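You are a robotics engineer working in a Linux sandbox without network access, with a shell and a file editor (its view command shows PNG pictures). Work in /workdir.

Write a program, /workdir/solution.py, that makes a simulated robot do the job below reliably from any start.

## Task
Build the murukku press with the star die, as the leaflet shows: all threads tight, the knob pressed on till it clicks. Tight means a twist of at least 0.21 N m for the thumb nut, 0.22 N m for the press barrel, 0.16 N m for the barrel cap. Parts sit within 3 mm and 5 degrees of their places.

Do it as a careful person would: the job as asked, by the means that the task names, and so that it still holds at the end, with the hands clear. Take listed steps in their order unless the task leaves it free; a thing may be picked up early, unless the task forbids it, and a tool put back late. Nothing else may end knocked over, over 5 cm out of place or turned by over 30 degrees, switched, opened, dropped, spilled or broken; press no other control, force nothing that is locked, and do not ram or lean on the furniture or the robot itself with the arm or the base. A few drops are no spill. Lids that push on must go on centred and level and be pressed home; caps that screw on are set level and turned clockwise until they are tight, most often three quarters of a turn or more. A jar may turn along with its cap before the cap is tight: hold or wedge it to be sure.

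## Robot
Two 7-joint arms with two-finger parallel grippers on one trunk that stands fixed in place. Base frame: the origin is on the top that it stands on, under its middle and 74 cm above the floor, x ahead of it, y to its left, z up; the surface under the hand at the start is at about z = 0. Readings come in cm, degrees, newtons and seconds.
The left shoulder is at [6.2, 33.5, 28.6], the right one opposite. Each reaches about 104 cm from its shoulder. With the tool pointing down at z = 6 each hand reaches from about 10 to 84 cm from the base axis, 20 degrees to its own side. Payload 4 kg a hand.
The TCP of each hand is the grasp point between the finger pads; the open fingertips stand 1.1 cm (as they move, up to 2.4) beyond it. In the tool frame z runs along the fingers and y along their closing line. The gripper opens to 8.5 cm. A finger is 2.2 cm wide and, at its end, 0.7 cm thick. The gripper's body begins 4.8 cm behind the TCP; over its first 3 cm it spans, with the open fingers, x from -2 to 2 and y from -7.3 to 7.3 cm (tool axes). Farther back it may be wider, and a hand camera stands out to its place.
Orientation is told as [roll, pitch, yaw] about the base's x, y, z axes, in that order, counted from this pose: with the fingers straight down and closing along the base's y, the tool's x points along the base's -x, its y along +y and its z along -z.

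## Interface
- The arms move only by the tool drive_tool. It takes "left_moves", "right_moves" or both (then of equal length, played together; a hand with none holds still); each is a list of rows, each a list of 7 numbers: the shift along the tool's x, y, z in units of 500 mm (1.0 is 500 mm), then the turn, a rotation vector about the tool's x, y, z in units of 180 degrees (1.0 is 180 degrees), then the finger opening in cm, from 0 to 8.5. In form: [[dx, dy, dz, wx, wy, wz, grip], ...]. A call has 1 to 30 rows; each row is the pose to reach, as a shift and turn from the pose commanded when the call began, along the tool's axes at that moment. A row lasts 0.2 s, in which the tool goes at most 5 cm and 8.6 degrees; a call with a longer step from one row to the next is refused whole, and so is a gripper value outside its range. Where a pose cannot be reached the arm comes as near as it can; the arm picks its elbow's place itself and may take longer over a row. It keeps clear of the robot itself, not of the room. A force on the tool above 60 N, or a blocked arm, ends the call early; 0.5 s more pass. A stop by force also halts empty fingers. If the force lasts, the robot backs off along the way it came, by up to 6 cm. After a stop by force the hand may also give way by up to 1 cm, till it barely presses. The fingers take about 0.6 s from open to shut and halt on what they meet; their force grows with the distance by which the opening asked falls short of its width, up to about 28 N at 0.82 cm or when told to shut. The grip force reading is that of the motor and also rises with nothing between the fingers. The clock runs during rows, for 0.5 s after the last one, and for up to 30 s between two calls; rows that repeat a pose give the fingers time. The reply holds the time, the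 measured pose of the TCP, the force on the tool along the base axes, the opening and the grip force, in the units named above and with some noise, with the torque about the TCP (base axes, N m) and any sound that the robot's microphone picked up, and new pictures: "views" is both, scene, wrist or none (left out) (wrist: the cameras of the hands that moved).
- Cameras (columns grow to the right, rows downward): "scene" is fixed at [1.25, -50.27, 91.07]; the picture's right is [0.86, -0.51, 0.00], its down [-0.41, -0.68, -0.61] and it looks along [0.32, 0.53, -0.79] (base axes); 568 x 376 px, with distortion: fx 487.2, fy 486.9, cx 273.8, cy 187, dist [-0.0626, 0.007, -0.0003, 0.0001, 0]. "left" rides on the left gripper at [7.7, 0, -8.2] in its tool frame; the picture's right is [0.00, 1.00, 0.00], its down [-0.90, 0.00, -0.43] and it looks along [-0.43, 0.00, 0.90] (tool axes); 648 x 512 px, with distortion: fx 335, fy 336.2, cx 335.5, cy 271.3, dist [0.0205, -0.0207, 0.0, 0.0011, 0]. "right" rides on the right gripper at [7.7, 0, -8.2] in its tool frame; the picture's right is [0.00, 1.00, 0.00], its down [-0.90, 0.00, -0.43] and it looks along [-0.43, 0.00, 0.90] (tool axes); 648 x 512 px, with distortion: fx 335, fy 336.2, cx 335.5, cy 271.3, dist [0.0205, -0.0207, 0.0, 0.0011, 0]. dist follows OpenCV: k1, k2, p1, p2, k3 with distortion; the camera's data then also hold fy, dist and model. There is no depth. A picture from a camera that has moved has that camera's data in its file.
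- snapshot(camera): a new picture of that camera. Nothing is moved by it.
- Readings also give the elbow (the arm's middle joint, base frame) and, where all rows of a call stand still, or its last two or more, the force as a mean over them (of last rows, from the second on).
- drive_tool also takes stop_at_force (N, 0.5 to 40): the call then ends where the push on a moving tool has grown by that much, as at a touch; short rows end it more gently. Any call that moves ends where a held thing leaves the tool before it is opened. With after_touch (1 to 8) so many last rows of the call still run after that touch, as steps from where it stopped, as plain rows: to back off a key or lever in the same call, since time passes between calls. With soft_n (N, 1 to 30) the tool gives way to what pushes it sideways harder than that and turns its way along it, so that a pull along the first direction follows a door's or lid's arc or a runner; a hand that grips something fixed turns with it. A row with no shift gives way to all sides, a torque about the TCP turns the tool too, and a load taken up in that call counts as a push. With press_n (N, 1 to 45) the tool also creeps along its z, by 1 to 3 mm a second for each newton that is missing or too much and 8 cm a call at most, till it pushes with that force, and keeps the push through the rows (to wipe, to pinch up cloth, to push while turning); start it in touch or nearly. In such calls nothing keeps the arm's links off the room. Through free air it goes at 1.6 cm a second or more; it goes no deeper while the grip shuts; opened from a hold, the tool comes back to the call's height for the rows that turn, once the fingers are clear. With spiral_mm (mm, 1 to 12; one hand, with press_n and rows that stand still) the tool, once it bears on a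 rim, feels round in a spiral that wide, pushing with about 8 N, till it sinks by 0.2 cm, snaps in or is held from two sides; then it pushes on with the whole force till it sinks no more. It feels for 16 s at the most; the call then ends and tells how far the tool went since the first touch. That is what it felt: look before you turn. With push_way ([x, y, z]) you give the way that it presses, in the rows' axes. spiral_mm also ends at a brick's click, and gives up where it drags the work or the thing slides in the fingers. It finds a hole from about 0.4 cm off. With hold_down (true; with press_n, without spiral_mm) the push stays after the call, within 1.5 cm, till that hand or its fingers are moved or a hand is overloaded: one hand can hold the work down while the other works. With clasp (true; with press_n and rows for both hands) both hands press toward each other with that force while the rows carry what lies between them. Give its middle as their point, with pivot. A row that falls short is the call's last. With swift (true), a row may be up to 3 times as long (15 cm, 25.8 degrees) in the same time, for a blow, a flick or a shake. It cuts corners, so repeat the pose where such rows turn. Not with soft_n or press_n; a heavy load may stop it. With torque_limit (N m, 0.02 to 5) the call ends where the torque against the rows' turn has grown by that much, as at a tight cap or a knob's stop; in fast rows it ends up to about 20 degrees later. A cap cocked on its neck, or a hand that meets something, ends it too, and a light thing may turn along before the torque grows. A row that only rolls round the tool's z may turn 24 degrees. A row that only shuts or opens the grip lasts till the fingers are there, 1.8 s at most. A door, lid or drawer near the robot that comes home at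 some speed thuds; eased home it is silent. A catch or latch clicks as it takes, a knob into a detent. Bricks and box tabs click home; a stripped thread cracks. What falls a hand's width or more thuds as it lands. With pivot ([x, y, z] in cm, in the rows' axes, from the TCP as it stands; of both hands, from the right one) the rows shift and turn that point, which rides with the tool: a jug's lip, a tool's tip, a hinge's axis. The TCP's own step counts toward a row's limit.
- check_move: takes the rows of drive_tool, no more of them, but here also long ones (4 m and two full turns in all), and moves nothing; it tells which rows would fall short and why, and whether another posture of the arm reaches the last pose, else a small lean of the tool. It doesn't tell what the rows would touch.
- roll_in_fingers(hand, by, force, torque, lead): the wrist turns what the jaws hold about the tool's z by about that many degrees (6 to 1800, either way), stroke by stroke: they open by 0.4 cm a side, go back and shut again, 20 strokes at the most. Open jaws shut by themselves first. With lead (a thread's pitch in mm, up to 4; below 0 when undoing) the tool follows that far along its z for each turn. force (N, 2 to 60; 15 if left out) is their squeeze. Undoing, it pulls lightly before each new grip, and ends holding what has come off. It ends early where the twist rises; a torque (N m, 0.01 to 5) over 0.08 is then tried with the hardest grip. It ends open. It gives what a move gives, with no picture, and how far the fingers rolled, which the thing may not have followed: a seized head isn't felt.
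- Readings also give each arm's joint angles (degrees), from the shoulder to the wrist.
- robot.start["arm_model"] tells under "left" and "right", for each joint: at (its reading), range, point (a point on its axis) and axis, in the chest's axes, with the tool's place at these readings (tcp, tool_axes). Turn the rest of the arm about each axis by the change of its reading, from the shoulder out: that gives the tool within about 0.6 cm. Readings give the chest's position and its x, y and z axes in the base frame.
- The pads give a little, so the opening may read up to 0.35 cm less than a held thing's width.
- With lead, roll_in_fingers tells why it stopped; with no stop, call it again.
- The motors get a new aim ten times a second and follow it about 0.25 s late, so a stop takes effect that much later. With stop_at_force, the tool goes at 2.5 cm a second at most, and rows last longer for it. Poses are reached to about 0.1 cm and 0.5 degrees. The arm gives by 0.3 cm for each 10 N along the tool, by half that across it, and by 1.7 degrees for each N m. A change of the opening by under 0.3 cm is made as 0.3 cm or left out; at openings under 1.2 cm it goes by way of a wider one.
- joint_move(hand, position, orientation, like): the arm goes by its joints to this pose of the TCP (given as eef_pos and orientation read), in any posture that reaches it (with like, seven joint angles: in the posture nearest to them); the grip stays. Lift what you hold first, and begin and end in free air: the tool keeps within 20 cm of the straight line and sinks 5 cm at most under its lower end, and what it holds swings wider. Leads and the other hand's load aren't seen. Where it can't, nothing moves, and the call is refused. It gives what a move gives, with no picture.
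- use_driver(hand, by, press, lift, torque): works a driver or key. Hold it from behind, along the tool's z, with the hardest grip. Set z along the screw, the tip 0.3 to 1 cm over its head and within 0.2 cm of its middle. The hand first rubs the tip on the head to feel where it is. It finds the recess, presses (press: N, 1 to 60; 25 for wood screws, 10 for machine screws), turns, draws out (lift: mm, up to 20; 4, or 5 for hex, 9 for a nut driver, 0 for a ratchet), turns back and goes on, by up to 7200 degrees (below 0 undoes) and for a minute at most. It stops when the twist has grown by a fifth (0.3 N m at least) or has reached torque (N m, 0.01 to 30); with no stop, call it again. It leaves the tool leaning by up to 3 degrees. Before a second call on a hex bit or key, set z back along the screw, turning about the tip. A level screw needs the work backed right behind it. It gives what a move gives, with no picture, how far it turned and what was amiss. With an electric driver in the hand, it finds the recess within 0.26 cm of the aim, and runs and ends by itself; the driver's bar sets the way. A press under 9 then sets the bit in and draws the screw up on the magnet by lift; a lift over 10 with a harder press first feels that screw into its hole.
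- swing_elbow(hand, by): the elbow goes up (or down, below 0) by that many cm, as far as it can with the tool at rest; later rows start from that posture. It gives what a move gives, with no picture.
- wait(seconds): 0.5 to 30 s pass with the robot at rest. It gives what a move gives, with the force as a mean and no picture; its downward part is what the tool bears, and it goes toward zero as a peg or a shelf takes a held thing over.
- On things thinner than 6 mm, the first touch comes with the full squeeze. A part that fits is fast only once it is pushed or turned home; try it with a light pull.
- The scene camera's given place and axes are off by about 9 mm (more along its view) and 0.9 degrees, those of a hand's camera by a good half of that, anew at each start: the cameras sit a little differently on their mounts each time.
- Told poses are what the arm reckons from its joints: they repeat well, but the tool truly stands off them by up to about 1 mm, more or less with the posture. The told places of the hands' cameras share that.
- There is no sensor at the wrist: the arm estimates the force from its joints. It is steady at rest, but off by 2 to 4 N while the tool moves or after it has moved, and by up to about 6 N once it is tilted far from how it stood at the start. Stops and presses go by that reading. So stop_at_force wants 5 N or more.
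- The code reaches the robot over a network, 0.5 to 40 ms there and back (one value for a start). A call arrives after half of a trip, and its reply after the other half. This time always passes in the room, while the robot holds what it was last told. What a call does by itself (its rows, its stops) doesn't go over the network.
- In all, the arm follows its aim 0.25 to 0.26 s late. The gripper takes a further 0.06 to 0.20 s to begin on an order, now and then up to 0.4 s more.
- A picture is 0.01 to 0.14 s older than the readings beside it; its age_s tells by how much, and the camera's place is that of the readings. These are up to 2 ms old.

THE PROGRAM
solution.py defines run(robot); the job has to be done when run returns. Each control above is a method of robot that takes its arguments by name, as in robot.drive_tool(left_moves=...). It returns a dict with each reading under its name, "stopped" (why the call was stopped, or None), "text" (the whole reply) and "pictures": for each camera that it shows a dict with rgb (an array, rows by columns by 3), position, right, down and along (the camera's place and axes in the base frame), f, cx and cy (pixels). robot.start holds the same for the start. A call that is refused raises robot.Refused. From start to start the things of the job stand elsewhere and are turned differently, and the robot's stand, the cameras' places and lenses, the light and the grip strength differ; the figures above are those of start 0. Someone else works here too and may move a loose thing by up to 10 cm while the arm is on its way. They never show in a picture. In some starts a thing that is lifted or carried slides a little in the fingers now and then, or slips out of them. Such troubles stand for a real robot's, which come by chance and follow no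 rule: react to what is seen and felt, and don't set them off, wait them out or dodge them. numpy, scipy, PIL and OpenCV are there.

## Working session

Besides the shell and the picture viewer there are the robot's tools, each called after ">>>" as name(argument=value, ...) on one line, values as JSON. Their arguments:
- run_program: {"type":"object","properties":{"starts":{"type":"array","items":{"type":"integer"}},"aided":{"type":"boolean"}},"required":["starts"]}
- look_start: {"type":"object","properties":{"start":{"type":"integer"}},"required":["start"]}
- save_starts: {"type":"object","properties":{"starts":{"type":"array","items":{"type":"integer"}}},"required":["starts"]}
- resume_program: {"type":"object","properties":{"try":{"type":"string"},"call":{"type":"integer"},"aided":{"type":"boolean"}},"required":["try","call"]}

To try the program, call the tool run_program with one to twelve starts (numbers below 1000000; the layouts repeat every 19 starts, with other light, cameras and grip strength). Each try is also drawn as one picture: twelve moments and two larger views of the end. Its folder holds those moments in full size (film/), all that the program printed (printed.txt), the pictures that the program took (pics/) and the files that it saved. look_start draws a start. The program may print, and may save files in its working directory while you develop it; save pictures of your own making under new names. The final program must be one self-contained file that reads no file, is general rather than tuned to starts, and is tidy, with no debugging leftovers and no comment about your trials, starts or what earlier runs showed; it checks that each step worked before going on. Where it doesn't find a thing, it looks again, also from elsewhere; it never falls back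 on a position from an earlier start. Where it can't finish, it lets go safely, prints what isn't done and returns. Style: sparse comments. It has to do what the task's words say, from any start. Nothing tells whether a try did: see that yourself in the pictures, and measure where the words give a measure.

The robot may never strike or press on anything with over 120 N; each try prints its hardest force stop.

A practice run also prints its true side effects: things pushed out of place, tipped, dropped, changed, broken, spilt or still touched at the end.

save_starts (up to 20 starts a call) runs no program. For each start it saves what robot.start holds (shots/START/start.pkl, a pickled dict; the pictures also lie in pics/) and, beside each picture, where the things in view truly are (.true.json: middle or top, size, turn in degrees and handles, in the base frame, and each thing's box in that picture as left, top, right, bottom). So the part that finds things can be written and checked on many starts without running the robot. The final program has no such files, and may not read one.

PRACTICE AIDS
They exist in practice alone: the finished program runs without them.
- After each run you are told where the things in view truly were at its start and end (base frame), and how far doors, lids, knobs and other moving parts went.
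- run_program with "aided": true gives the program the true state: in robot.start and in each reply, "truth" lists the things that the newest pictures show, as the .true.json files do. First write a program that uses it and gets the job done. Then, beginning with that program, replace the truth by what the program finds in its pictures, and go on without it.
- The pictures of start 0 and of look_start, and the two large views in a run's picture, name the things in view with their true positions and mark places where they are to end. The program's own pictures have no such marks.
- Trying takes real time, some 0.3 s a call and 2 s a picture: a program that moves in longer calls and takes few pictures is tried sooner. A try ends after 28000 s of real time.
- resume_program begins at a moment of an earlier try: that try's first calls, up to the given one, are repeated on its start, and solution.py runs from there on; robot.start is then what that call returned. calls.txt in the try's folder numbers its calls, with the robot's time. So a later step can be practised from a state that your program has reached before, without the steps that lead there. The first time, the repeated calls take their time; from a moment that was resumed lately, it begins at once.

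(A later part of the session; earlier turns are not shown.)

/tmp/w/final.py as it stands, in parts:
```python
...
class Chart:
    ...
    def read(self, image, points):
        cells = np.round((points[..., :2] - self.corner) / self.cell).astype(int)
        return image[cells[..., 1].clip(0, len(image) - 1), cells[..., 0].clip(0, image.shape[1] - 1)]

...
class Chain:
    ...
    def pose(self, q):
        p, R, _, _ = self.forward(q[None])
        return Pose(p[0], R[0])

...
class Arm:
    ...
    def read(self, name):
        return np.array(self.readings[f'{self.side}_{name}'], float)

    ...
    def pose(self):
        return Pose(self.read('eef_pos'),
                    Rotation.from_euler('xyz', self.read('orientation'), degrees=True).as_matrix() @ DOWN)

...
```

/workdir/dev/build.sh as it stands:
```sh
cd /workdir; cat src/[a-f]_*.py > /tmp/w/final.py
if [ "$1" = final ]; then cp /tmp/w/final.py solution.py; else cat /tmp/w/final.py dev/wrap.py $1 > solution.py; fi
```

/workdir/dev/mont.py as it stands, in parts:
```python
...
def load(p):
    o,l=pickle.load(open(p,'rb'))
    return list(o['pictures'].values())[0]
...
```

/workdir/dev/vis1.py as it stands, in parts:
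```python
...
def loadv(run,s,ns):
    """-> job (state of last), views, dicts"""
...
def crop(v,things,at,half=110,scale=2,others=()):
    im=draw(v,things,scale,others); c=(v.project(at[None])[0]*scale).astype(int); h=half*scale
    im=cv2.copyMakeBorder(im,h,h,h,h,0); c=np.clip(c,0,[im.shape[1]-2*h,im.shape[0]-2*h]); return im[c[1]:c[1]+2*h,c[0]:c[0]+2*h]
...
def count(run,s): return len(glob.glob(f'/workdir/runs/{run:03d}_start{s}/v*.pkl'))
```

```bash
cd /workdir; grep -v "joint " runs/023_start57/log.txt | cut -c1-230 | sed -n 1,110p
```

```text
  t697.2 r613 l drive  [53.91  9.87 34.06] [-0.5  0.2 82.1] F [-0.5 -1.7 -0.2] g 8.48 [25 31 -1 59  0 90 72]  
look 1 sweep []
look 2 sweep []
look 3 sweep []
look 4 sweep []
look 5 sweep []
look 6 sweep []
look 7 survey []
look 8 survey []
look 9 survey []
look 10 survey []
look 11 survey []
look 12 survey []
survey [ 38.98 -10.     0.  ] [ 0.  0. 90.] [('yoke', None), ('thumb nut', None), ('thumb nut', None), ('star die', None)] [52.73 14.1  -0.01] [-0.  0. 83.] [58.72 -9.55  0.2 ] [ -0. -61.  -1.]
===== star die
look 13 peer [([54.0, 9.8, 3.6], 90)]
look 14 peer [([54.0, 9.8, 3.6], 90)]
look 15 peer [([54.0, 9.8, 3.6], 90)]
seek True [54.1   9.96  3.46] 90 0.71
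look 16 fetch [([54.0, 9.8, 3.6], 90)]
still_there True [53.96  9.91  3.46] 90 0.82
  t869.1 r793 l drive  [53.97  9.89 11.25] [  0.   -0.3 171.9] F [ 0.  -0.4  0.1] g 6.8 [ 26  41   0  84   0  55 -17]  
  t872.2 r796 l drive {'stop_at_force': 10} [53.95  9.93  5.25] [  0.   -0.3 171.9] F [-0.6 -0.6  0.9] g 6.8 [ 26  46   0  87   0  47 -17]  
look 17 pick [([54.0, 9.8, 3.6], 90)]
still_there True [53.94  9.89  3.48] 90 0.8
  t875.8 r801 l drive  [53.95  9.93  5.28] [  0.   -0.3 171.9] F [-0.5 -0.6  1.1] g 4.73 [ 26  46   0  87   0  47 -17]  
  t876.9 r802 l drive  [53.99  9.88  8.79] [  0.   -0.2 171.9] F [-1.9 -1.1 -0.8] g 4.73 [ 26  43   0  85   0  52 -17]  
PRINT star die: stopped (left hand): the held thing left the tool; the commanded pose is now the measured one
  t889.6 r816 l drive  [44.29  9.36  9.57] [ 17.4  26.3 112.3] F [-2.5 -0.4  1.7] g 5.71 [ 12  37   2 110 -48  46  99]  
  t891.3 r817 l drive  [45.27 13.46 16.47] [ 17.4  26.3 112.3] F [-2.  -0.4  1.6] g 5.71 [  9  30   5 106 -40  58  94]  
  t892.2 r818 l drive  [45.25 13.47 16.44] [ 17.3  26.3 112.3] F [-2.  -0.4  1.5] g 8.51 [  9  30   5 106 -40  58  94]  
===== star die
look 18 peer [([41.8, 14.5, 0.3], 0)]
look 19 peer [([41.8, 14.5, 0.3], 0)]
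look 20 peer [([41.8, 14.5, 0.3], 0)]
seek True [41.75 14.6   0.26] 0 0.93
look 21 fetch [([41.8, 14.5, 0.3], 0)]
still_there True [41.8  14.55  0.26] 0 0.75
  t929.9 r863 l drive  [41.8  14.56  8.21] [   0.    -0.3 -149.4] F [-1.5 -1.3 -0.8] g 6.72 [ 26  31  -1 113   0  36 -58]  
  t933.0 r864 l drive {'stop_at_force': 10} [41.83 14.59  2.17] [  -0.1   -0.3 -149.4] F [-1.3 -0.9  0.5] g 6.72 [ 27  39   0 115   0  26 -58]  
look 22 pick [([41.8, 14.5, 0.3], 0)]
still_there True [41.82 14.57  0.26] 0 0.81
  t935.8 r868 l drive  [41.85 14.58  2.21] [   0.    -0.2 -149.4] F [-1.2 -1.   0.8] g 4.73 [ 27  39   0 115   0  26 -58]  
  t936.9 r869 l drive  [41.86 14.57  5.77] [   0.    -0.2 -149.4] F [-1.5 -0.8 -0.6] g 4.73 [ 27  34   0 114   0  32 -57]  
look 23 lower [([38.9, -10.1, 11.1], 0)]
hold star die [ 0.    0.05 -0.03] [ 0.1 -0.7  0. ] 0.73
  t943.8 r877 l drive  [39.04 -9.85 11.18] [   0.1    0.5 -149.9] F [-1.1 -0.6 -0.1] g 4.73 [ 53  42   1  83   0  55 -82]  
  t945.9 r880 l drive {'stop_at_force': 7} [39.06 -9.82 10.36] [   0.     0.4 -150. ] F [-2.6 -0.5  3.4] g 4.73 [ 53  43   1  83   0  54 -82]  
lower base moved [ 0.08  0.11 -0.  ] bottom [39.08 -9.87  8.18] seat [39.07 -9.88  8.4 ]
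  t946.8 r882 l drive  [39.06 -9.83 10.24] [  -0.1    0.4 -150. ] F [-2.7 -0.6  0.5] g 5.91 [ 53  43   1  83   0  54 -82]  
  t947.9 r882 l drive  [39.02 -9.8  14.46] [   0.     0.4 -149.9] F [-1.3 -0.8  0.4] g 5.91 [ 53  40   1  80   0  60 -82]  
  t949.0 r883 l drive  [39.02 -9.8  14.47] [   0.     0.4 -149.9] F [-1.3 -0.8  0.4] g 8.51 [ 53  40   1  80   0  60 -82]  
look 24 confirm [([39.0, -9.9, 7.4], 0)]
confirm star die [39.08 -9.85  7.13] 0.1 0.88
===== barrel
look 25 fetch [([53.4, -14.7, 2.4], 90)]
still_there True [ 53.53 -14.6    2.43] 90 0.74
  t960.8 r898 l drive  [ 53.55 -14.57   9.85] [  0.    0.3 -87.6] F [-0.5 -1.   0.6] g 6.83 [  45   61    1   43   -1   76 -137]  
  t963.9 r900 l drive {'stop_at_force': 10} [ 53.51 -14.57   3.79] [  0.    0.3 -87.6] F [-1.3 -0.6  0.5] g 6.83 [  46   65    1   47   -1   68 -137]  
look 26 pick [([53.4, -14.7, 2.4], 90)]
still_there True [ 53.52 -14.72   2.42] 90 0.56
  t967.5 r905 l drive  [ 53.52 -14.55   3.83] [ -0.1   0.2 -87.7] F [-0.8 -0.7  0.5] g 4.79 [  45   65    1   47   -1   69 -137]  
  t968.6 r907 l drive  [ 53.52 -14.53   7.26] [ -0.1   0.1 -87.7] F [-0.9 -1.1 -2.8] g 4.79 [  45   63    2   45   -1   72 -137]  
  REFUSED left joint_move it found no way there; nothing moved [  47.   43.    1.   73.   88.   -3. -103.]
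look 27 hand_over [([45.0, -30.2, 8.1], 135)]
hold barrel [-0.06  0.05  0.22] [ 0.  -1.2 -0.2] 0.72
  t992.4 r937 r drive  [ 44.89 -36.16  13.55] [-46.2  -0.1 179.7] F [-0.7 -4.2  0. ] g 5.99 [-32  41   1 102 -40  72  59]  
  t995.9 r941 r drive {'stop_at_force': 10} [ 44.95 -31.09   8.69] [-46.2  -0.1 179.8] F [ 0.1 -3.8  1.7] g 5.99 [-29  45  -2 108 -45  61  62]  
  t997.5 r942 r drive  [ 44.98 -31.04   8.76] [-46.3  -0.1 179.9] F [-1.5 -3.5  2.1] g 4.79 [-29  45  -2 108 -45  61  62]  
  t998.6 r944 l drive  [ 45.03 -29.14   9.15] [ 0.1 45.1 90. ] F [-0.8 -0.2  2.3] g 6.05 [ 46  54   0  81 105 -31 -73]  
  t1000.5 r945 l drive  [ 45.02 -23.4   14.8 ] [ 0.1 45.1 90. ] F [0.1 0.5 2.5] g 6.05 [ 42  44   2  90 108 -35 -73]  
  t1001.4 r946 l drive  [ 45.01 -23.41  14.8 ] [ 0.1 45.1 90. ] F [0.1 0.5 2.4] g 8.51 [ 42  44   2  90 108 -35 -73]  
look 28 lower [([39.0, -10.0, 14.6], 180)]
hold barrel [ 0.1   0.01 -0.11] [ 0.2 -0.4  0. ] 0.79
  t1027.0 r976 r drive  [38.86 -9.99 13.99] [  -0.3    0.1 -120.1] F [-0.6 -2.7 -1.7] g 4.76 [ 32  25  -3 109   1  46  24]  
  t1029.5 r980 r drive {'stop_at_force': 7} [38.95 -9.95 13.28] [  -0.3    0.1 -120.1] F [ 0.5 -4.5 -0.8] g 4.76 [ 32  26  -3 110   1  45  24] stopped in row 10 (right hand): the force on the tool changed by as much as was asked; 
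lower base moved [-0.    0.07 -0.  ] bottom [38.98 -9.88  8.27] seat [38.98 -9.93  8.2 ]
  t1030.6 r981 r drive  [38.95 -9.95 13.29] [  -0.2    0.2 -120.1] F [ 0.2 -4.8  1.7] g 5.71 [ 32  26  -3 110   1  45  24]  
  t1031.3 r982 r drive {'stop_at_force': 14} [38.99 -9.93 13.03] [  -0.3    0.1 -120.1] F [ 0.6 -4.1  1.9] g 5.71 [ 32  26  -3 110   1  44  24]  
  t1081.5 r1057 r roll_ {'by': 720, 'torque': 0.33, 'lead': 2.0} [38.96 -9.93 12.67] [ 0.2  0.1 60.2] F [-0.4 -3.6  0.3] g 7.11 [  62   29   38  111  -24   48 -130]  {'fingers rolled': 720.0, 'strokes': 5}
  t1082.2 r1057 r drive  [38.96 -9.93 12.67] [ 0.2  0.1 60.2] F [-0.4 -3.6  0.3] g 7.11 [  62   29   38  111  -24   48 -130]  
  t1082.9 r1058 r drive {'stop_at_force': 14} [38.98 -9.93 13.  ] [ 0.2  0.  60.3] F [ 0.1 -4.2 -0.6] g 7.11 [  62   29   38  111  -24   48 -131]  
  t1125.0 r1128 r roll_ {'by': 720, 'torque': 0.33, 'lead': 2.0} [38.97 -9.9  12.87] [-0.1  0.  88.5] F [ 0.4 -1.8 -1. ] g 7.2 [  58   28   32  111  -20   47 -106] the twist at the wrist rose to the torque asked for {'fingers roll
  t1125.7 r1129 r drive  [38.98 -9.9  12.87] [-0.1  0.  88.5] F [ 0.4 -1.8 -0.9] g 7.2 [  58   28   32  111  -20   47 -106]  
  t1126.4 r1130 r drive {'stop_at_force': 14} [38.95 -9.9  13.05] [ 0.   0.  88.4] F [ 0.2 -1.8  0. ] g 7.2 [  58   28   32  111  -20   47 -106]  
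  t1138.0 r1150 r roll_ {'by': 720, 'torque': 0.33, 'lead': 2.0} [38.96 -9.92 13.05] [ 0.   0.  87.9] F [ 0.3 -2.4 -0.1] g 7.08 [  58   28   32  111  -20   47 -107] the twist at the wrist rose to the torque asked for {'fingers rol
tighten True
  t1139.7 r1151 r drive  [38.93 -9.87 21.22] [-0.1  0.  87.9] F [-1.1 -2.6 -2.1] g 7.08 [  62   20   36  104  -14   60 -113]  
  t1140.6 r1151 r drive  [38.93 -9.87 21.22] [-0.1  0.  87.9] F [-1.  -2.6 -2. ] g 8.48 [  62   20   36  104  -14   60 -113]  
look 29 confirm [([39.0, -9.9, 11.3], 180)]
===== plunger
look 30 fetch [([58.6, -43.1, 6.1], 0)]
still_there True [ 58.63 -43.06   6.1 ] 0 0.87
  t1150.3 r1162 r drive  [ 58.66 -43.02  16.71] [-0.2 -0.1 14.6] F [-1.7 -2.4  0. ] g 3.25 [ -11   37    0   80    0   63 -155]  
  t1153.4 r1164 r drive {'stop_at_force': 10} [ 58.61 -43.03  10.67] [-0.2 -0.1 14.6] F [ 0.  -1.9  0.1] g 3.25 [ -10   42    1   84    0   54 -154]  
look 31 pick [([58.6, -43.1, 6.1], 0)]
still_there True [ 58.6  -43.05   6.09] 0 0.89
  t1156.2 r1168 r drive  [ 58.61 -43.03  10.7 ] [-0.1 -0.1 14.6] F [ 0.  -1.9  0. ] g 1.2 [ -10   42    1   84    0   54 -154]  
  t1157.3 r1169 r drive  [ 58.63 -43.02  14.21] [-0.2 -0.2 14.6] F [-0.6 -2.7 -2.2] g 1.2 [ -11   39   -1   82    1   59 -155]  
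look 32 lower [([39.1, -10.0, 23.7], 0)]
hold plunger [-0.02  0.02  0.04] [ 0.2  0.1 -0. ] 0.94
  t1167.8 r1181 r drive  [39.01 -9.99 26.54] [  0.    0.  104.7] F [-0.4 -2.7  0.8] g 1.2 [  34   15   -1   97    0   68 -110]  
  t1174.3 r1189 r drive {'stop_at_force': 7} [39.   -9.95 18.3 ] [  0.    0.1 104.7] F [-0.4 -4.4  5.6] g 1.2 [  34   21    0  106    0   54 -110]  
lower base moved [-0.01  0.04 -0.  ] bottom [ 39.   -10.     7.56] seat [38.97 -9.96  7.6 ]
  t1175.7 r1192 r drive  [38.99 -9.95 18.29] [  0.    0.1 104.7] F [ 0.6 -3.7  1. ] g 2.35 [  34   21    0  106    0   54 -110]  
  t1177.2 r1193 r drive  [39.01 -9.97 25.35] [ -0.1   0.  104.7] F [-0.9 -2.7 -2. ] g 2.35 [  35   16    0   98    0   66 -110]  
  t1178.5 r1194 r drive  [39.01 -9.94 25.33] [  0.1  -0.2 104.8] F [-0.5 -1.8 -0.2] g 8.51 [  34   16    0   98    0   66 -110]  
look 33 confirm [([39.0, -10.0, 13.7], 0)]
confirm plunger [38.97 -9.99  7.57] 0.1 0.76
===== cap
```

View /workdir/runs/023_start57/film.png

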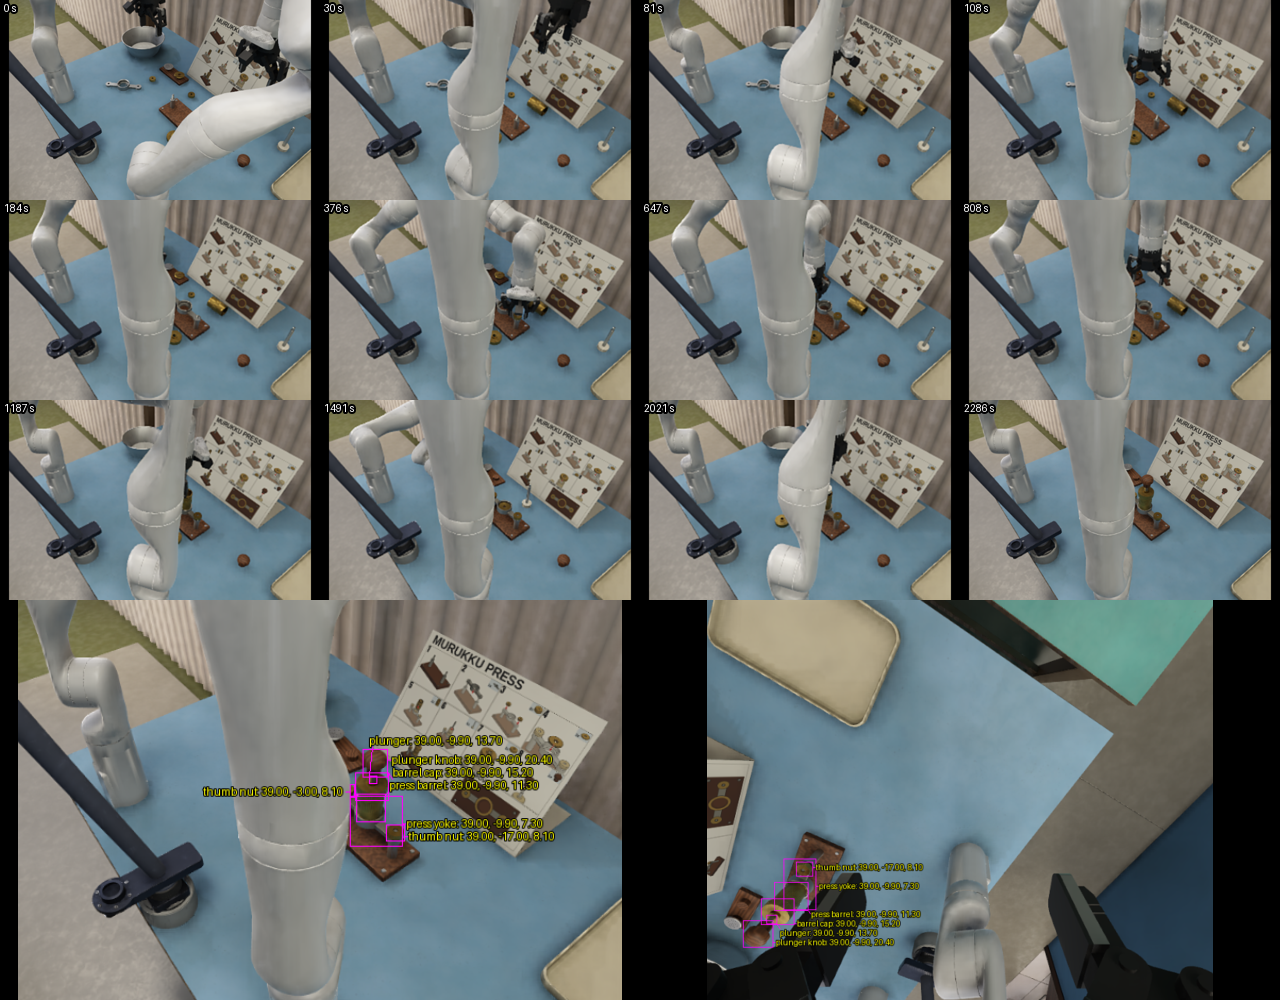

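```bash
cd /workdir; grep -v "joint " runs/023_start57/log.txt | cut -c1-250 | sed -n 150,260p
```

```text
  t1281.7 r1313 r drive {'stop_at_force': 14} [39.01 -9.99 13.02] [   0.     0.1 -150.2] F [-0.4 -2.2  0.9] g 8.51 [ 34  26  -1 110   1  44  -6]  
  t1282.4 r1314 r drive  [39.01 -9.99 13.04] [   0.     0.1 -150.3] F [-0.4 -2.1  1. ] g 8.51 [ 34  26  -1 110   1  44  -6]  
  t1283.1 r1315 r drive {'stop_at_force': 14} [39.01 -9.99 13.04] [   0.     0.1 -150.3] F [-0.4 -2.2  1. ] g 8.51 [ 34  26  -1 110   1  44  -6]  
  t1344.0 r1406 r roll_ {'by': -720, 'force': 30, 'torque': 0.99, 'lead': -2.0} [39.04 -9.92 13.42] [-0.3 -0.5 29.7] F [-0.6 -1.6 -0.4] g 7.11 [ -2  38 -57 109  40  55 136]  {'fingers rolled': -720.0, 'strokes': 5}
  t1344.7 r1406 r drive  [39.04 -9.92 13.42] [-0.3 -0.5 29.7] F [-0.6 -1.5 -0.4] g 7.11 [ -2  38 -57 109  40  55 136]  
  t1345.4 r1407 r drive {'stop_at_force': 14} [39.02 -9.94 13.08] [ 0.   0.2 29.7] F [ 0.4 -2.4 -0.8] g 7.11 [ -2  39 -57 108  40  55 137]  
  t1416.6 r1491 r roll_ {'by': -720, 'force': 30, 'torque': 0.99, 'lead': -2.0} [38.9  -9.96 13.44] [-0.1  0.1 29.6] F [ 0.2 -3.2  0.8] g 7.11 [ -4  40 -60 108  42  57 135]  {'fingers rolled': -720.0, 'strokes': 5}
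  t1417.3 r1492 r drive  [38.91 -9.96 13.44] [-0.1  0.1 29.6] F [ 0.2 -3.1  0.8] g 7.11 [ -4  40 -60 108  42  57 135]  
  t1418.0 r1492 r drive {'stop_at_force': 14} [39.04 -9.96 12.99] [-0.1  0.1 29.6] F [ 0.5 -2.4  1.3] g 7.11 [ -4  40 -60 108  42  57 134]  
  t1438.2 r1517 r roll_ {'by': -720, 'force': 30, 'torque': 0.99, 'lead': -2.0} [38.99 -9.96 13.5 ] [ 0.1  0.1 69.6] F [-1.4 -3.1 -3.6] g 4.76 [ -8  46 -69 108  49  63 168] it has come off its thread and is still held {'fingers rolled': -220.0, 'stro
  t1438.9 r1518 r drive  [38.98 -9.97 13.49] [ 0.2  0.1 69.6] F [-1.5 -3.1 -3.6] g 4.76 [ -8  46 -69 108  49  63 168]  
  t1440.6 r1519 r drive {'stop_at_force': 20} [39.   -9.94 16.17] [ 0.1  0.1 69.6] F [-1.5 -0.9 -3.4] g 4.76 [-10  46 -75 106  48  69 168]  
look 41 hand_over [([27.1, -0.5, 12.0], 90)]
hold barrel [-0.04  0.   -0.24] [-0.2  0.9  0. ] 0.79
  t1472.6 r1557 l drive  [27.08  8.12 11.98] [ 92.7 -84.6 176.3] F [-1.6  0.7  2.9] g 6.05 [ -9  78   8 138 -76  89  43]  
  t1476.1 r1560 l drive {'stop_at_force': 10} [27.    1.11 11.96] [ 92.1 -84.6 176.9] F [-1.2  0.5  3.5] g 6.05 [  1  80  -2 140 -91  89  44]  
  t1477.7 r1562 l drive  [27.02  1.12 11.99] [ 92.7 -84.5 176.4] F [-0.6  0.9  4.3] g 4.79 [  1  80  -2 140 -91  89  45]  
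  t1478.8 r1563 r drive  [27.04 -1.58 12.04] [-89.8  -0.1 179.9] F [-2.3 -3.  -0.3] g 6.05 [  0  80  -1 141 -91  90 131]  
  t1480.5 r1564 r drive  [27.08 -9.59 11.99] [-89.7  -0.1 179.8] F [-2. -2.  0.] g 6.05 [-11  78  10 139 -74  90 128]  
  t1481.6 r1565 r drive  [27.07 -9.57 12.  ] [-89.7  -0.1 179.8] F [-2.2 -2.1 -0.1] g 8.51 [-11  78  10 139 -74  90 128]  
look 42 lower [([39.2, -10.1, 14.4], 0)]
hold barrel [0.07 0.05 0.38] [ 0.1  0.2 -0. ] 0.73
  t1503.3 r1587 l drive  [38.99 -9.77 14.46] [  0.2  -0.3 164.8] F [-0.8 -1.7 -2. ] g 4.76 [ 52  40   0  80   0  60 -37]  
  t1506.4 r1590 l drive {'stop_at_force': 7} [39.03 -9.83 13.57] [  0.1  -0.2 164.8] F [-0.2 -1.4 -1. ] g 4.76 [ 52  40   0  81   0  59 -37] stopped in row 12 (left hand): the force on the tool changed by as much as was asked; the commanded pose now 
lower base moved [0.03 0.09 0.  ] bottom [39.1  -9.9   8.05] seat [39.02 -9.9   8.2 ]
  t1507.3 r1592 l drive  [39.04 -9.84 13.58] [  0.1  -0.2 164.8] F [ 0.  -1.5  1.2] g 5.71 [ 52  40   0  81   0  59 -37]  
  t1508.2 r1592 l drive {'stop_at_force': 14} [39.05 -9.83 13.07] [  0.1  -0.2 164.8] F [ 0.  -1.7  1. ] g 5.71 [ 52  41   0  81   0  58 -37]  
  t1558.3 r1662 l roll_ {'by': 720, 'torque': 0.33, 'lead': 2.0} [39.05 -9.83 13.08] [ -0.2  -0.2 -15.6] F [-0.5 -0.7 -0.4] g 7.17 [ 29  49 -45  80  36  65 117]  {'fingers rolled': 720.0, 'strokes': 5}
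  t1559.0 r1663 l drive  [39.05 -9.83 13.07] [ -0.2  -0.2 -15.6] F [-0.5 -0.7 -0.3] g 7.17 [ 29  49 -45  80  36  65 117]  
  t1559.7 r1663 l drive {'stop_at_force': 14} [39.06 -9.85 13.08] [ -0.1   0.3 -15.6] F [-0.1 -0.8  0.3] g 7.17 [ 29  49 -45  80  35  66 117]  
  t1619.1 r1747 l roll_ {'by': 720, 'torque': 0.33, 'lead': 2.0} [39.   -9.83 13.04] [ -0.2   0.2 -15.6] F [-0.7 -0.3  0.3] g 7.08 [ 29  49 -45  80  35  66 118]  {'fingers rolled': 720.0, 'strokes': 5}
  t1619.8 r1748 l drive  [39.   -9.82 13.03] [ -0.2   0.2 -15.6] F [-0.7 -0.2  0.3] g 7.08 [ 29  49 -45  80  35  66 118]  
  t1620.5 r1748 l drive {'stop_at_force': 14} [39.08 -9.88 13.04] [ -0.2   0.2 -15.6] F [-0.2 -0.9  0.1] g 7.08 [ 29  49 -45  80  35  66 118]  
  t1679.8 r1841 l roll_ {'by': 720, 'torque': 0.33, 'lead': 2.0} [39.15 -9.82 12.93] [  0.    0.2 -15.7] F [-0.6 -1.9 -0.4] g 7.08 [ 29  49 -44  80  35  66 118]  {'fingers rolled': 720.0, 'strokes': 5}
PRINT barrel: it does not come tight
  t1680.9 r1841 l drive  [39.15 -9.82 12.93] [  0.    0.2 -15.7] F [-0.5 -2.  -0.5] g 8.09 [ 29  49 -44  80  35  66 118]  
  t1682.6 r1843 l drive  [39.23 -9.77 20.97] [ -0.1   0.1 -15.7] F [-0.5 -2.1  0.5] g 8.09 [ 28  44 -47  73  31  76 121]  
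  t1683.5 r1843 l drive  [39.23 -9.77 20.97] [ -0.1   0.1 -15.7] F [-0.5 -2.1  0.5] g 8.51 [ 28  44 -47  73  32  76 121]  
===== barrel
look 43 peer [([39.3, -10.1, 11.8], 12)]
look 44 peer [([39.3, -10.1, 11.8], 12)]
look 45 peer [([39.3, -10.1, 11.8], 12)]
seek True [ 39.42 -10.04  11.58] 10 0.76
look 46 reach_seat [([39.3, -10.1, 11.8], 12)]
  t1726.8 r1883 l drive  [38.98 -9.92 15.94] [  -0.2    0.1 -179.9] F [-0.1 -1.2  0.7] g 8.51 [ 52  39  -1  79   1  62 -53]  
  t1728.5 r1884 l drive {'stop_at_force': 14} [39.06 -9.88 13.02] [  -0.2    0.1 -179.9] F [-1.4 -1.   0.2] g 8.51 [ 52  41  -1  81   1  58 -53]  
  t1729.2 r1885 l drive  [39.06 -9.88 13.02] [  -0.2    0.1 -179.9] F [-1.4 -1.1  0.2] g 8.51 [ 52  41  -1  81   1  58 -53]  
  t1729.9 r1885 l drive {'stop_at_force': 14} [39.06 -9.88 13.03] [  -0.2    0.1 -179.9] F [-1.5 -1.1  0.3] g 8.51 [ 52  41  -1  81   1  58 -53]  
  t1755.7 r1920 l roll_ {'by': -720, 'force': 30, 'torque': 0.99, 'lead': -2.0} [38.99 -9.85 13.55] [  0.4   0.3 -39.9] F [-0.9 -0.4 -2.4] g 4.76 [  75   45   41   82  -30   65 -169] it has come off its thread and is still held {'fingers rolled': -32
  t1756.4 r1921 l drive  [38.99 -9.85 13.55] [  0.4   0.3 -39.9] F [-0.9 -0.3 -2.4] g 4.76 [  75   45   41   82  -30   65 -169]  
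  t1758.1 r1923 l drive {'stop_at_force': 20} [39.   -9.86 16.32] [  0.4   0.2 -39.9] F [-2.   0.  -2.8] g 4.76 [  75   43   42   80  -29   69 -170]  
look 47 lower [([38.6, -10.1, 14.8], 12)]
hold barrel [-0.1   0.03 -0.2 ] [-0.6  5.3  0.7] 0.66
  t1768.7 r1936 l drive  [39.37 -9.78 14.14] [  -0.1   -4.9 -160.3] F [-0.1 -0.3 -1.7] g 4.76 [ 48  41  -2  78  -4  63 -68]  
  t1771.6 r1940 l drive {'stop_at_force': 7} [39.4  -9.73 13.29] [  -0.1   -4.7 -160.3] F [-0.5 -0.2 -1. ] g 4.73 [ 48  42  -2  79  -4  62 -68] stopped in row 12 (left hand): the force on the tool changed by as much as was asked; the commanded pose n
lower base moved [ 0.05  0.13 -0.  ] bottom [39.19 -9.85  8.16] seat [39.04 -9.86  8.2 ]
  t1772.5 r1941 l drive  [39.32 -9.81 13.3 ] [  -0.1   -4.7 -160.3] F [-1.  -0.1  1.2] g 5.77 [ 49  42  -2  79  -4  62 -68]  
  t1773.2 r1942 l drive {'stop_at_force': 14} [39.12 -9.83 13.07] [  -0.1    0.1 -160.2] F [-0.2  0.3  0.6] g 5.77 [ 53  41   1  81  -1  58 -72]  
  t1823.2 r2009 l roll_ {'by': 720, 'torque': 0.33, 'lead': 2.0} [38.99 -9.84 12.69] [ 0.   0.5 20.1] F [-1.8 -0.5  0.8] g 7.08 [ 31  47 -39  80  30  63  85]  {'fingers rolled': 720.0, 'strokes': 5}
  t1824.0 r2010 l drive  [38.99 -9.84 12.69] [ 0.   0.5 20.1] F [-1.7 -0.5  0.8] g 7.08 [ 31  47 -39  80  30  63  85]  
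  t1824.7 r2010 l drive {'stop_at_force': 14} [39.07 -9.87 13.16] [-0.1 -0.2 20.1] F [-1.7 -0.4 -0.1] g 7.08 [ 32  47 -38  80  30  64  85]  
  t1865.7 r2067 l roll_ {'by': 720, 'torque': 0.33, 'lead': 2.0} [39.01 -9.9  12.85] [-0.1 -0.3 67.8] F [-1.2  0.5  0.7] g 7.03 [ 39  44 -25  80  20  60  45] the twist at the wrist rose to the torque asked for {'fingers rolled': 360.0, 'strokes': 5}
  t1866.4 r2068 l drive  [39.01 -9.9  12.84] [-0.1 -0.3 67.8] F [-1.1  0.6  0.6] g 7.03 [ 39  44 -25  80  20  60  45]  
  t1867.1 r2068 l drive {'stop_at_force': 14} [38.99 -9.86 13.09] [-0.1 -0.3 67.8] F [-0.9  0.7  0.6] g 7.03 [ 38  43 -25  80  20  61  45]  
  t1878.8 r2083 l roll_ {'by': 720, 'torque': 0.33, 'lead': 2.0} [39.04 -9.75 13.04] [ 0.1  0.1 65.6] F [ 0.4 -0.4  0.3] g 7.17 [ 38  44 -26  80  20  60  47] the twist at the wrist rose to the torque asked for {'fingers rolled': 1.0, 'strokes': 2}
tighten True
  t1880.5 r2084 l drive  [39.11 -9.72 21.17] [ 0.1  0.1 65.6] F [-1.  -0.6 -0.2] g 7.17 [ 37  39 -28  74  18  72  49]  
  t1881.6 r2085 l drive  [39.11 -9.72 21.18] [ 0.1  0.1 65.6] F [-0.9 -0.8  0.1] g 8.51 [ 37  39 -28  74  18  72  49]  
look 48 confirm [([39.0, -9.9, 11.3], 0)]
===== plunger
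look 49 fetch [([52.1, -10.0, 6.1], 0)]
still_there True [52.08 -9.93  6.1 ] 0 0.87
  t1889.4 r2093 l drive  [52.12 -9.87 16.68] [ 0.2 -0.2 65.1] F [-1.1 -1.   1. ] g 3.25 [43 51  1 53  0 76 72]  
  t1892.3 r2094 l drive {'stop_at_force': 10} [52.19 -9.9  10.67] [ 0.2 -0.2 65.1] F [-0.3 -1.5  1.8] g 3.25 [43 54  0 58  0 68 72]  
look 50 pick [([52.1, -10.0, 6.1], 0)]
still_there True [52.08 -9.89  6.09] 0 0.84
  t1895.0 r2097 l drive  [52.17 -9.92 10.72] [ 0.1 -0.2 65.1] F [-0.4 -1.4  1.9] g 1.2 [43 54  0 58  0 68 72]  
  t1896.1 r2098 l drive  [52.15 -9.89 14.24] [ 0.2 -0.2 65.1] F [-0.1 -0.1 -0.9] g 1.2 [43 52  0 55  0 73 72]  
PRINT plunger: stopped (left hand): the held thing left the tool; the commanded pose is now the measured one
  t1902.8 r2104 l drive  [ 49.34 -10.41  23.74] [ 0.  -0.1 45.2] F [-1.5 -0.3 -0.6] g 2.21 [45 46  0 50  0 84 90]  
  t1904.5 r2105 l drive  [ 49.35 -10.41  31.74] [-0.1 -0.1 45.1] F [-1.1 -1.9  1.8] g 2.21 [45 46  0 35  0 99 90]  
  t1905.9 r2105 l drive  [ 49.35 -10.41  31.74] [-0.1 -0.1 45.2] F [-1.2 -1.9  2.1] g 8.51 [45 46  0 35  0 99 90]  
===== plunger
look 51 peer [([43.9, -4.4, 2.2], 88)]
look 52 peer [([43.9, -4.4, 2.2], 88)]
look 53 peer [([43.9, -4.4, 2.2], 88)]
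seek True [43.94 -4.29  2.14] 89 0.79
look 54 fetch [([43.9, -4.4, 2.2], 88)]
still_there True [43.96 -4.2   2.13] 89 0.7
  t1942.2 r2141 l drive  [46.87 -4.4   9.64] [-15.    1.5 -50.1] F [-1.6  0.1  0.8] g 2.21 [  36   48    3   75  -18   64 -155]  
  t1945.3 r2143 l drive {'stop_at_force': 10} [45.57 -5.23  3.83] [-15.    1.5 -50.1] F [-1.6 -0.5  1. ] g 2.21 [  37   52    2   78  -19   56 -154]  
look 55 pick [([43.9, -4.4, 2.2], 88)]
still_there True [44.   -4.26  2.12] 89 0.74
  t1948.9 r2147 l drive  [45.52 -5.33  3.9 ] [-15.    1.4 -50.1] F [-2.   0.4  1.4] g 1.2 [  37   52    2   78  -19   56 -155]  
  t1950.0 r2148 l drive  [45.52 -5.29  7.39] [-14.9   1.5 -50.1] F [-0.8 -1.   0.3] g 1.2 [  37   49    2   77  -18   60 -156]  
look 56 hand_over [([45.0, -30.1, 8.0], 44)]
hold plunger [-0.02  0.06 -0.08] [0.  1.5 0.5] 0.78
  t1976.9 r2177 r drive  [ 44.91 -37.98  16.32] [-33.8 -29.2 143.6] F [ 0.7 -2.8  0.4] g 2.35 [-33  38   2 100 -37  75  10]  
  t1980.4 r2180 r drive {'stop_at_force': 10} [ 44.94 -33.1   11.3 ] [-33.8 -29.3 143.7] F [ 0.1 -4.4  0.4] g 2.35 [-29  41   0 107 -42  64  13]  
  t1981.5 r2181 r drive  [ 44.94 -33.11  11.31] [-33.7 -29.3 143.6] F [ 0.  -4.3  0.7] g 1.15 [-29  41   0 107 -42  64  13]  
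  t1982.6 r2182 l drive  [ 45.03 -27.45   8.12] [ 0.2 45.1 90.1] F [-0.6  0.7  3.4] g 2.35 [ 45  54   0  84 101 -31 -68]  
  t1984.4 r2184 l drive  [ 45.1  -21.71  13.74] [ 0.2 45.1 90.2] F [-0.8  0.7  2. ] g 2.35 [ 41  45   2  92 104 -36 -68]  
  t1986.0 r2186 l drive  [ 45.1  -21.72  13.75] [ 0.2 45.1 90.1] F [-0.8  0.8  1.9] g 8.51 [ 41  45   2  92 104 -36 -68]  
look 57 lower [([39.0, -10.1, 23.9], 0)]
hold plunger [-0.    0.01 -0.16] [-0.1 -0.3 -0. ] 0.89
  t2021.0 r2223 r drive  [38.96 -9.96 26.32] [  0.1   0.3 -90.3] F [ 0.1 -1.8 -0.2] g 1.15 [34 15 -1 97  0 67 55]  
  t2027.8 r2231 r drive {'stop_at_force': 7} [39.05 -9.97 18.16] [  0.1   0.3 -90.3] F [-0.2 -3.7  0.9] g 1.15 [ 35  21   1 106  -1  53  56] stopped in row 30 (right hand): the force on the tool changed by as much as was asked; the commanded pose now
lower base moved [ 0.01  0.1  -0.  ] bottom [39.09 -9.91  7.6 ] seat [38.99 -9.9   7.6 ]
  t2028.7 r2233 r drive  [39.04 -9.97 18.15] [  0.1   0.3 -90.3] F [-0.1 -3.6  0.7] g 2.35 [ 35  21   1 106  -1  53  56]  
  t2030.2 r2234 r drive  [ 38.95 -10.05  25.33] [  0.1   0.4 -90.3] F [ 0.4 -1.8 -1.1] g 2.35 [35 16  0 98  0 66 55]  
  t2031.5 r2235 r drive  [ 38.96 -10.03  25.3 ] [  0.1   0.3 -90.3] F [ 0.  -2.3 -1.2] g 8.51 [35 16  0 98  0 66 55]  
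```

```bash
cd /workdir; cat dev/vis1.py | head -60; cat dev/odd.py; cat dev/slips.py | head -40
```

```text
import glob,pickle,time,sys
exec(''.join(open(f).read() for f in sorted(glob.glob('/workdir/src/[a-f]_*.py'))))
sys.path.insert(0,'/workdir/dev'); from mont import mont
np.set_printoptions(precision=2,suppress=True,linewidth=200)
class R_: pass
_st={}
def start_of(s):
    if s%19 not in _st: _st[s%19]=pickle.load(open(f'/workdir/shots/{s%19}/start.pkl','rb'))
    return _st[s%19]
def loadv(run,s,ns):
    """-> job (state of last), views, dicts"""
    r=R_(); r.start=start_of(s); j=Job(r); vs=[]; ds=[]
    for n in ([ns] if isinstance(ns,int) else ns):
        d=pickle.load(open(f'/workdir/runs/{run:03d}_start{s}/v{n:03d}.pkl','rb')); ds.append(d)
        j.readings.update(d['rd']); arm=j.arms[HANDS.index(d['side'])]; arm.eye=d['eye']
        for t,p in zip((j.stand,j.leaflet,j.rest,*j.parts),d['things']): t.pose=p and Pose(*p)
        j.press=[j.stand]+[j.parts[k] for k in d.get('press',range(d['step']))]
        pic=dict(d['pic']); pic['rgb']=cv2.imdecode(pic['rgb'],1)
        if d['hold']: arm.load=j.parts[d['step']]; arm.hold=Pose(*d['hold']); arm.pinch=arm.gap
        vs.append(j.view(pic,arm))
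    return j,vs,ds
def draw(v,things,scale=1,others=()):
    im=cv2.resize(v.picture['rgb'][...,::-1]*(0.6+0.4*(v.sight[...,None]>16)),None,fx=scale,fy=scale,interpolation=cv2.INTER_CUBIC).clip(0,255).astype(np.uint8)
    for t in things:
        f=t.pose and v.edges(t,others,2)
        if f:
            for q in (v.project(f[0])+.5)*scale-.5: cv2.circle(im,tuple(np.round(q).astype(int).tolist()),int(scale>1.5),(0,0,255),-1)
    return im
def crop(v,things,at,half=110,scale=2,others=()):
    im=draw(v,things,scale,others); c=(v.project(at[None])[0]*scale).astype(int); h=half*scale
    im=cv2.copyMakeBorder(im,h,h,h,h,0); c=np.clip(c,0,[im.shape[1]-2*h,im.shape[0]-2*h]); return im[c[1]:c[1]+2*h,c[0]:c[0]+2*h]
NAMES={'press yoke':0,'thumb nut':1,'star die':3,'press barrel':4,'plunger':5,'barrel cap':6,'plunger knob':7}
def true_thing(j,t):
    """only for tilt 0/90/180"""
    p=j.parts[NAMES[t['name']]]; R=spin(Z,t['yaw'])@spin(Y,t['tilt']); return p.at(Pose(np.array(t['centre'])-R@p.shape.middle,R))
def count(run,s): return len(glob.glob(f'/workdir/runs/{run:03d}_start{s}/v*.pkl'))
import re,glob,sys,numpy as np
for f in sorted(glob.glob(f'/workdir/runs/{sys.argv[1]}_start*/log.txt')):
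    mx=0; out=[]; part=''
    for l in open(f):
        if l.startswith('====='): part=l[6:].strip()
        m=re.search(r" F \[([^\]]*)\]",l)
        if m:
            F=np.linalg.norm([float(x) for x in m.group(1).split()])
            if F>9 and 'press_n' not in l: out.append(f'{part}:{l.split()[0]}:{l.split()[3]}:F{F:.0f}')
        if 'spiral' in l: out.append(part+':spiral')
        if 'REFUSED' in l: out.append(part+':refused')
        if l.startswith('tighten False'): out.append(part+':short')
        if l.startswith('confirm') and float(l.split()[-1])<0.55: out.append(f'{part}:conf{l.split()[-1]}')
        if l.startswith('hold') and float(l.split()[-1])<0.6: out.append(f'{part}:hold{l.split()[-1]}')
        if l.startswith('still_there') and ('False' in l or float(l.split()[-1])<0.55): out.append(f'{part}:still{l.split()[1][0]}{l.split()[-1]}')
    print(f[14:-8],*out)
import re,glob,sys
for f in sorted(sum([glob.glob(f'/workdir/runs/{r}_start*/log.txt') for r in sys.argv[1:]],[])):
    L=open(f).read().split('\n')
    for i,l in enumerate(L):
        if l.startswith('PRINT') and ('slipped' in l or 'left the tool' in l):
            mv=[x for x in L[:i] if x.startswith('  t')]
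            last=mv[-1]; m=re.search(r"t([\d.]+) r\d+ (\w) (\w+).*?(\[[^\]]*\]) (\[[^\]]*\]) F",last)
            nx=next((x for x in L[i:] if x.startswith('look')),''); sk=next((x for x in L[i:] if x.startswith('seek')),'')
            print(f[14:-8],l[6:22],m.group(3),m.group(4),m.group(5),'->',nx[nx.find('['):],'|',sk)
```

```bash
cd /workdir; export OMP_NUM_THREADS=1 OPENBLAS_NUM_THREADS=1; cat > /tmp/w/dies.py <<'E'
exec(open('/workdir/dev/vis1.py').read())
ims=[]
for s in (58,59,60,61,62,63,64,65):
    for n in range(1,count(21,s)+1):
        d=pickle.load(open(f'/workdir/runs/021_start{s}/v{n:03d}.pkl','rb'))
        if d['step']==3 and d['who']=='fetch':
            j,vs,ds=loadv(21,s,[n]); ims.append(crop(vs[0],[],j.rest.pose.p+Z*3,half=160,scale=1)); break
cv2.imwrite('/workdir/my/a.jpg',np.vstack([np.hstack(ims[:4]),np.hstack(ims[4:8])]))
E
python3 /tmp/w/dies.py
```

```text
(no output)
```

View /workdir/my/a.jpg

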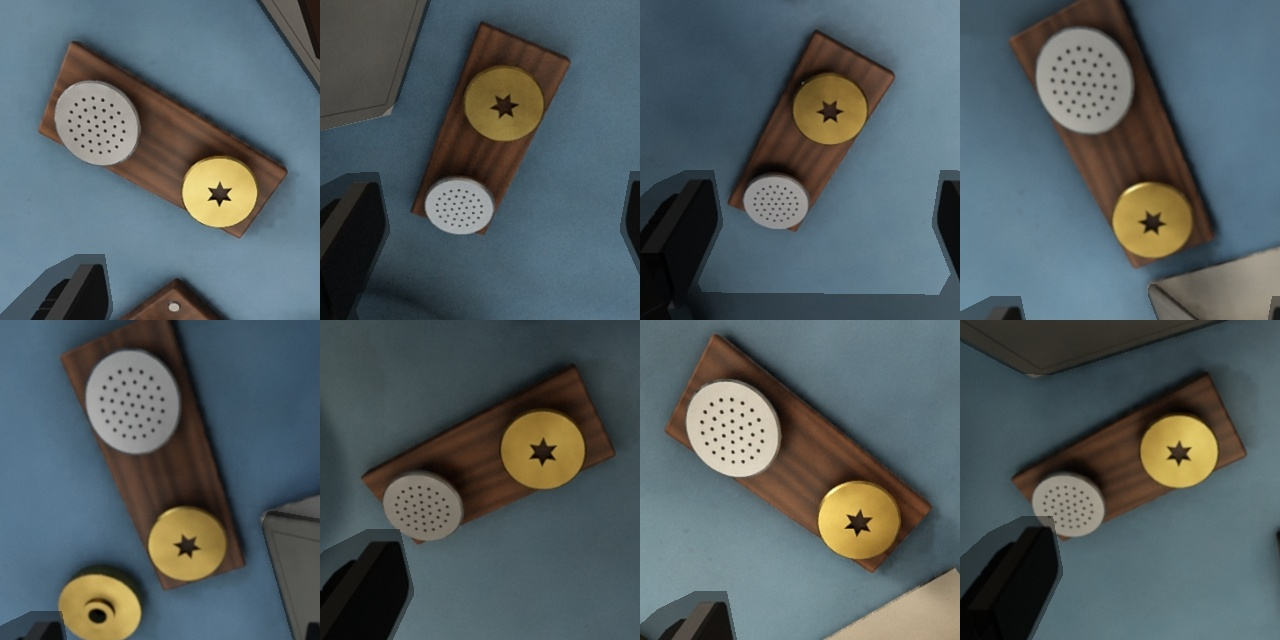

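```bash
cd /workdir; bash dev/build.sh; python3 -c "import ast;ast.parse(open('solution.py').read())"
```

```text
(no output)
```

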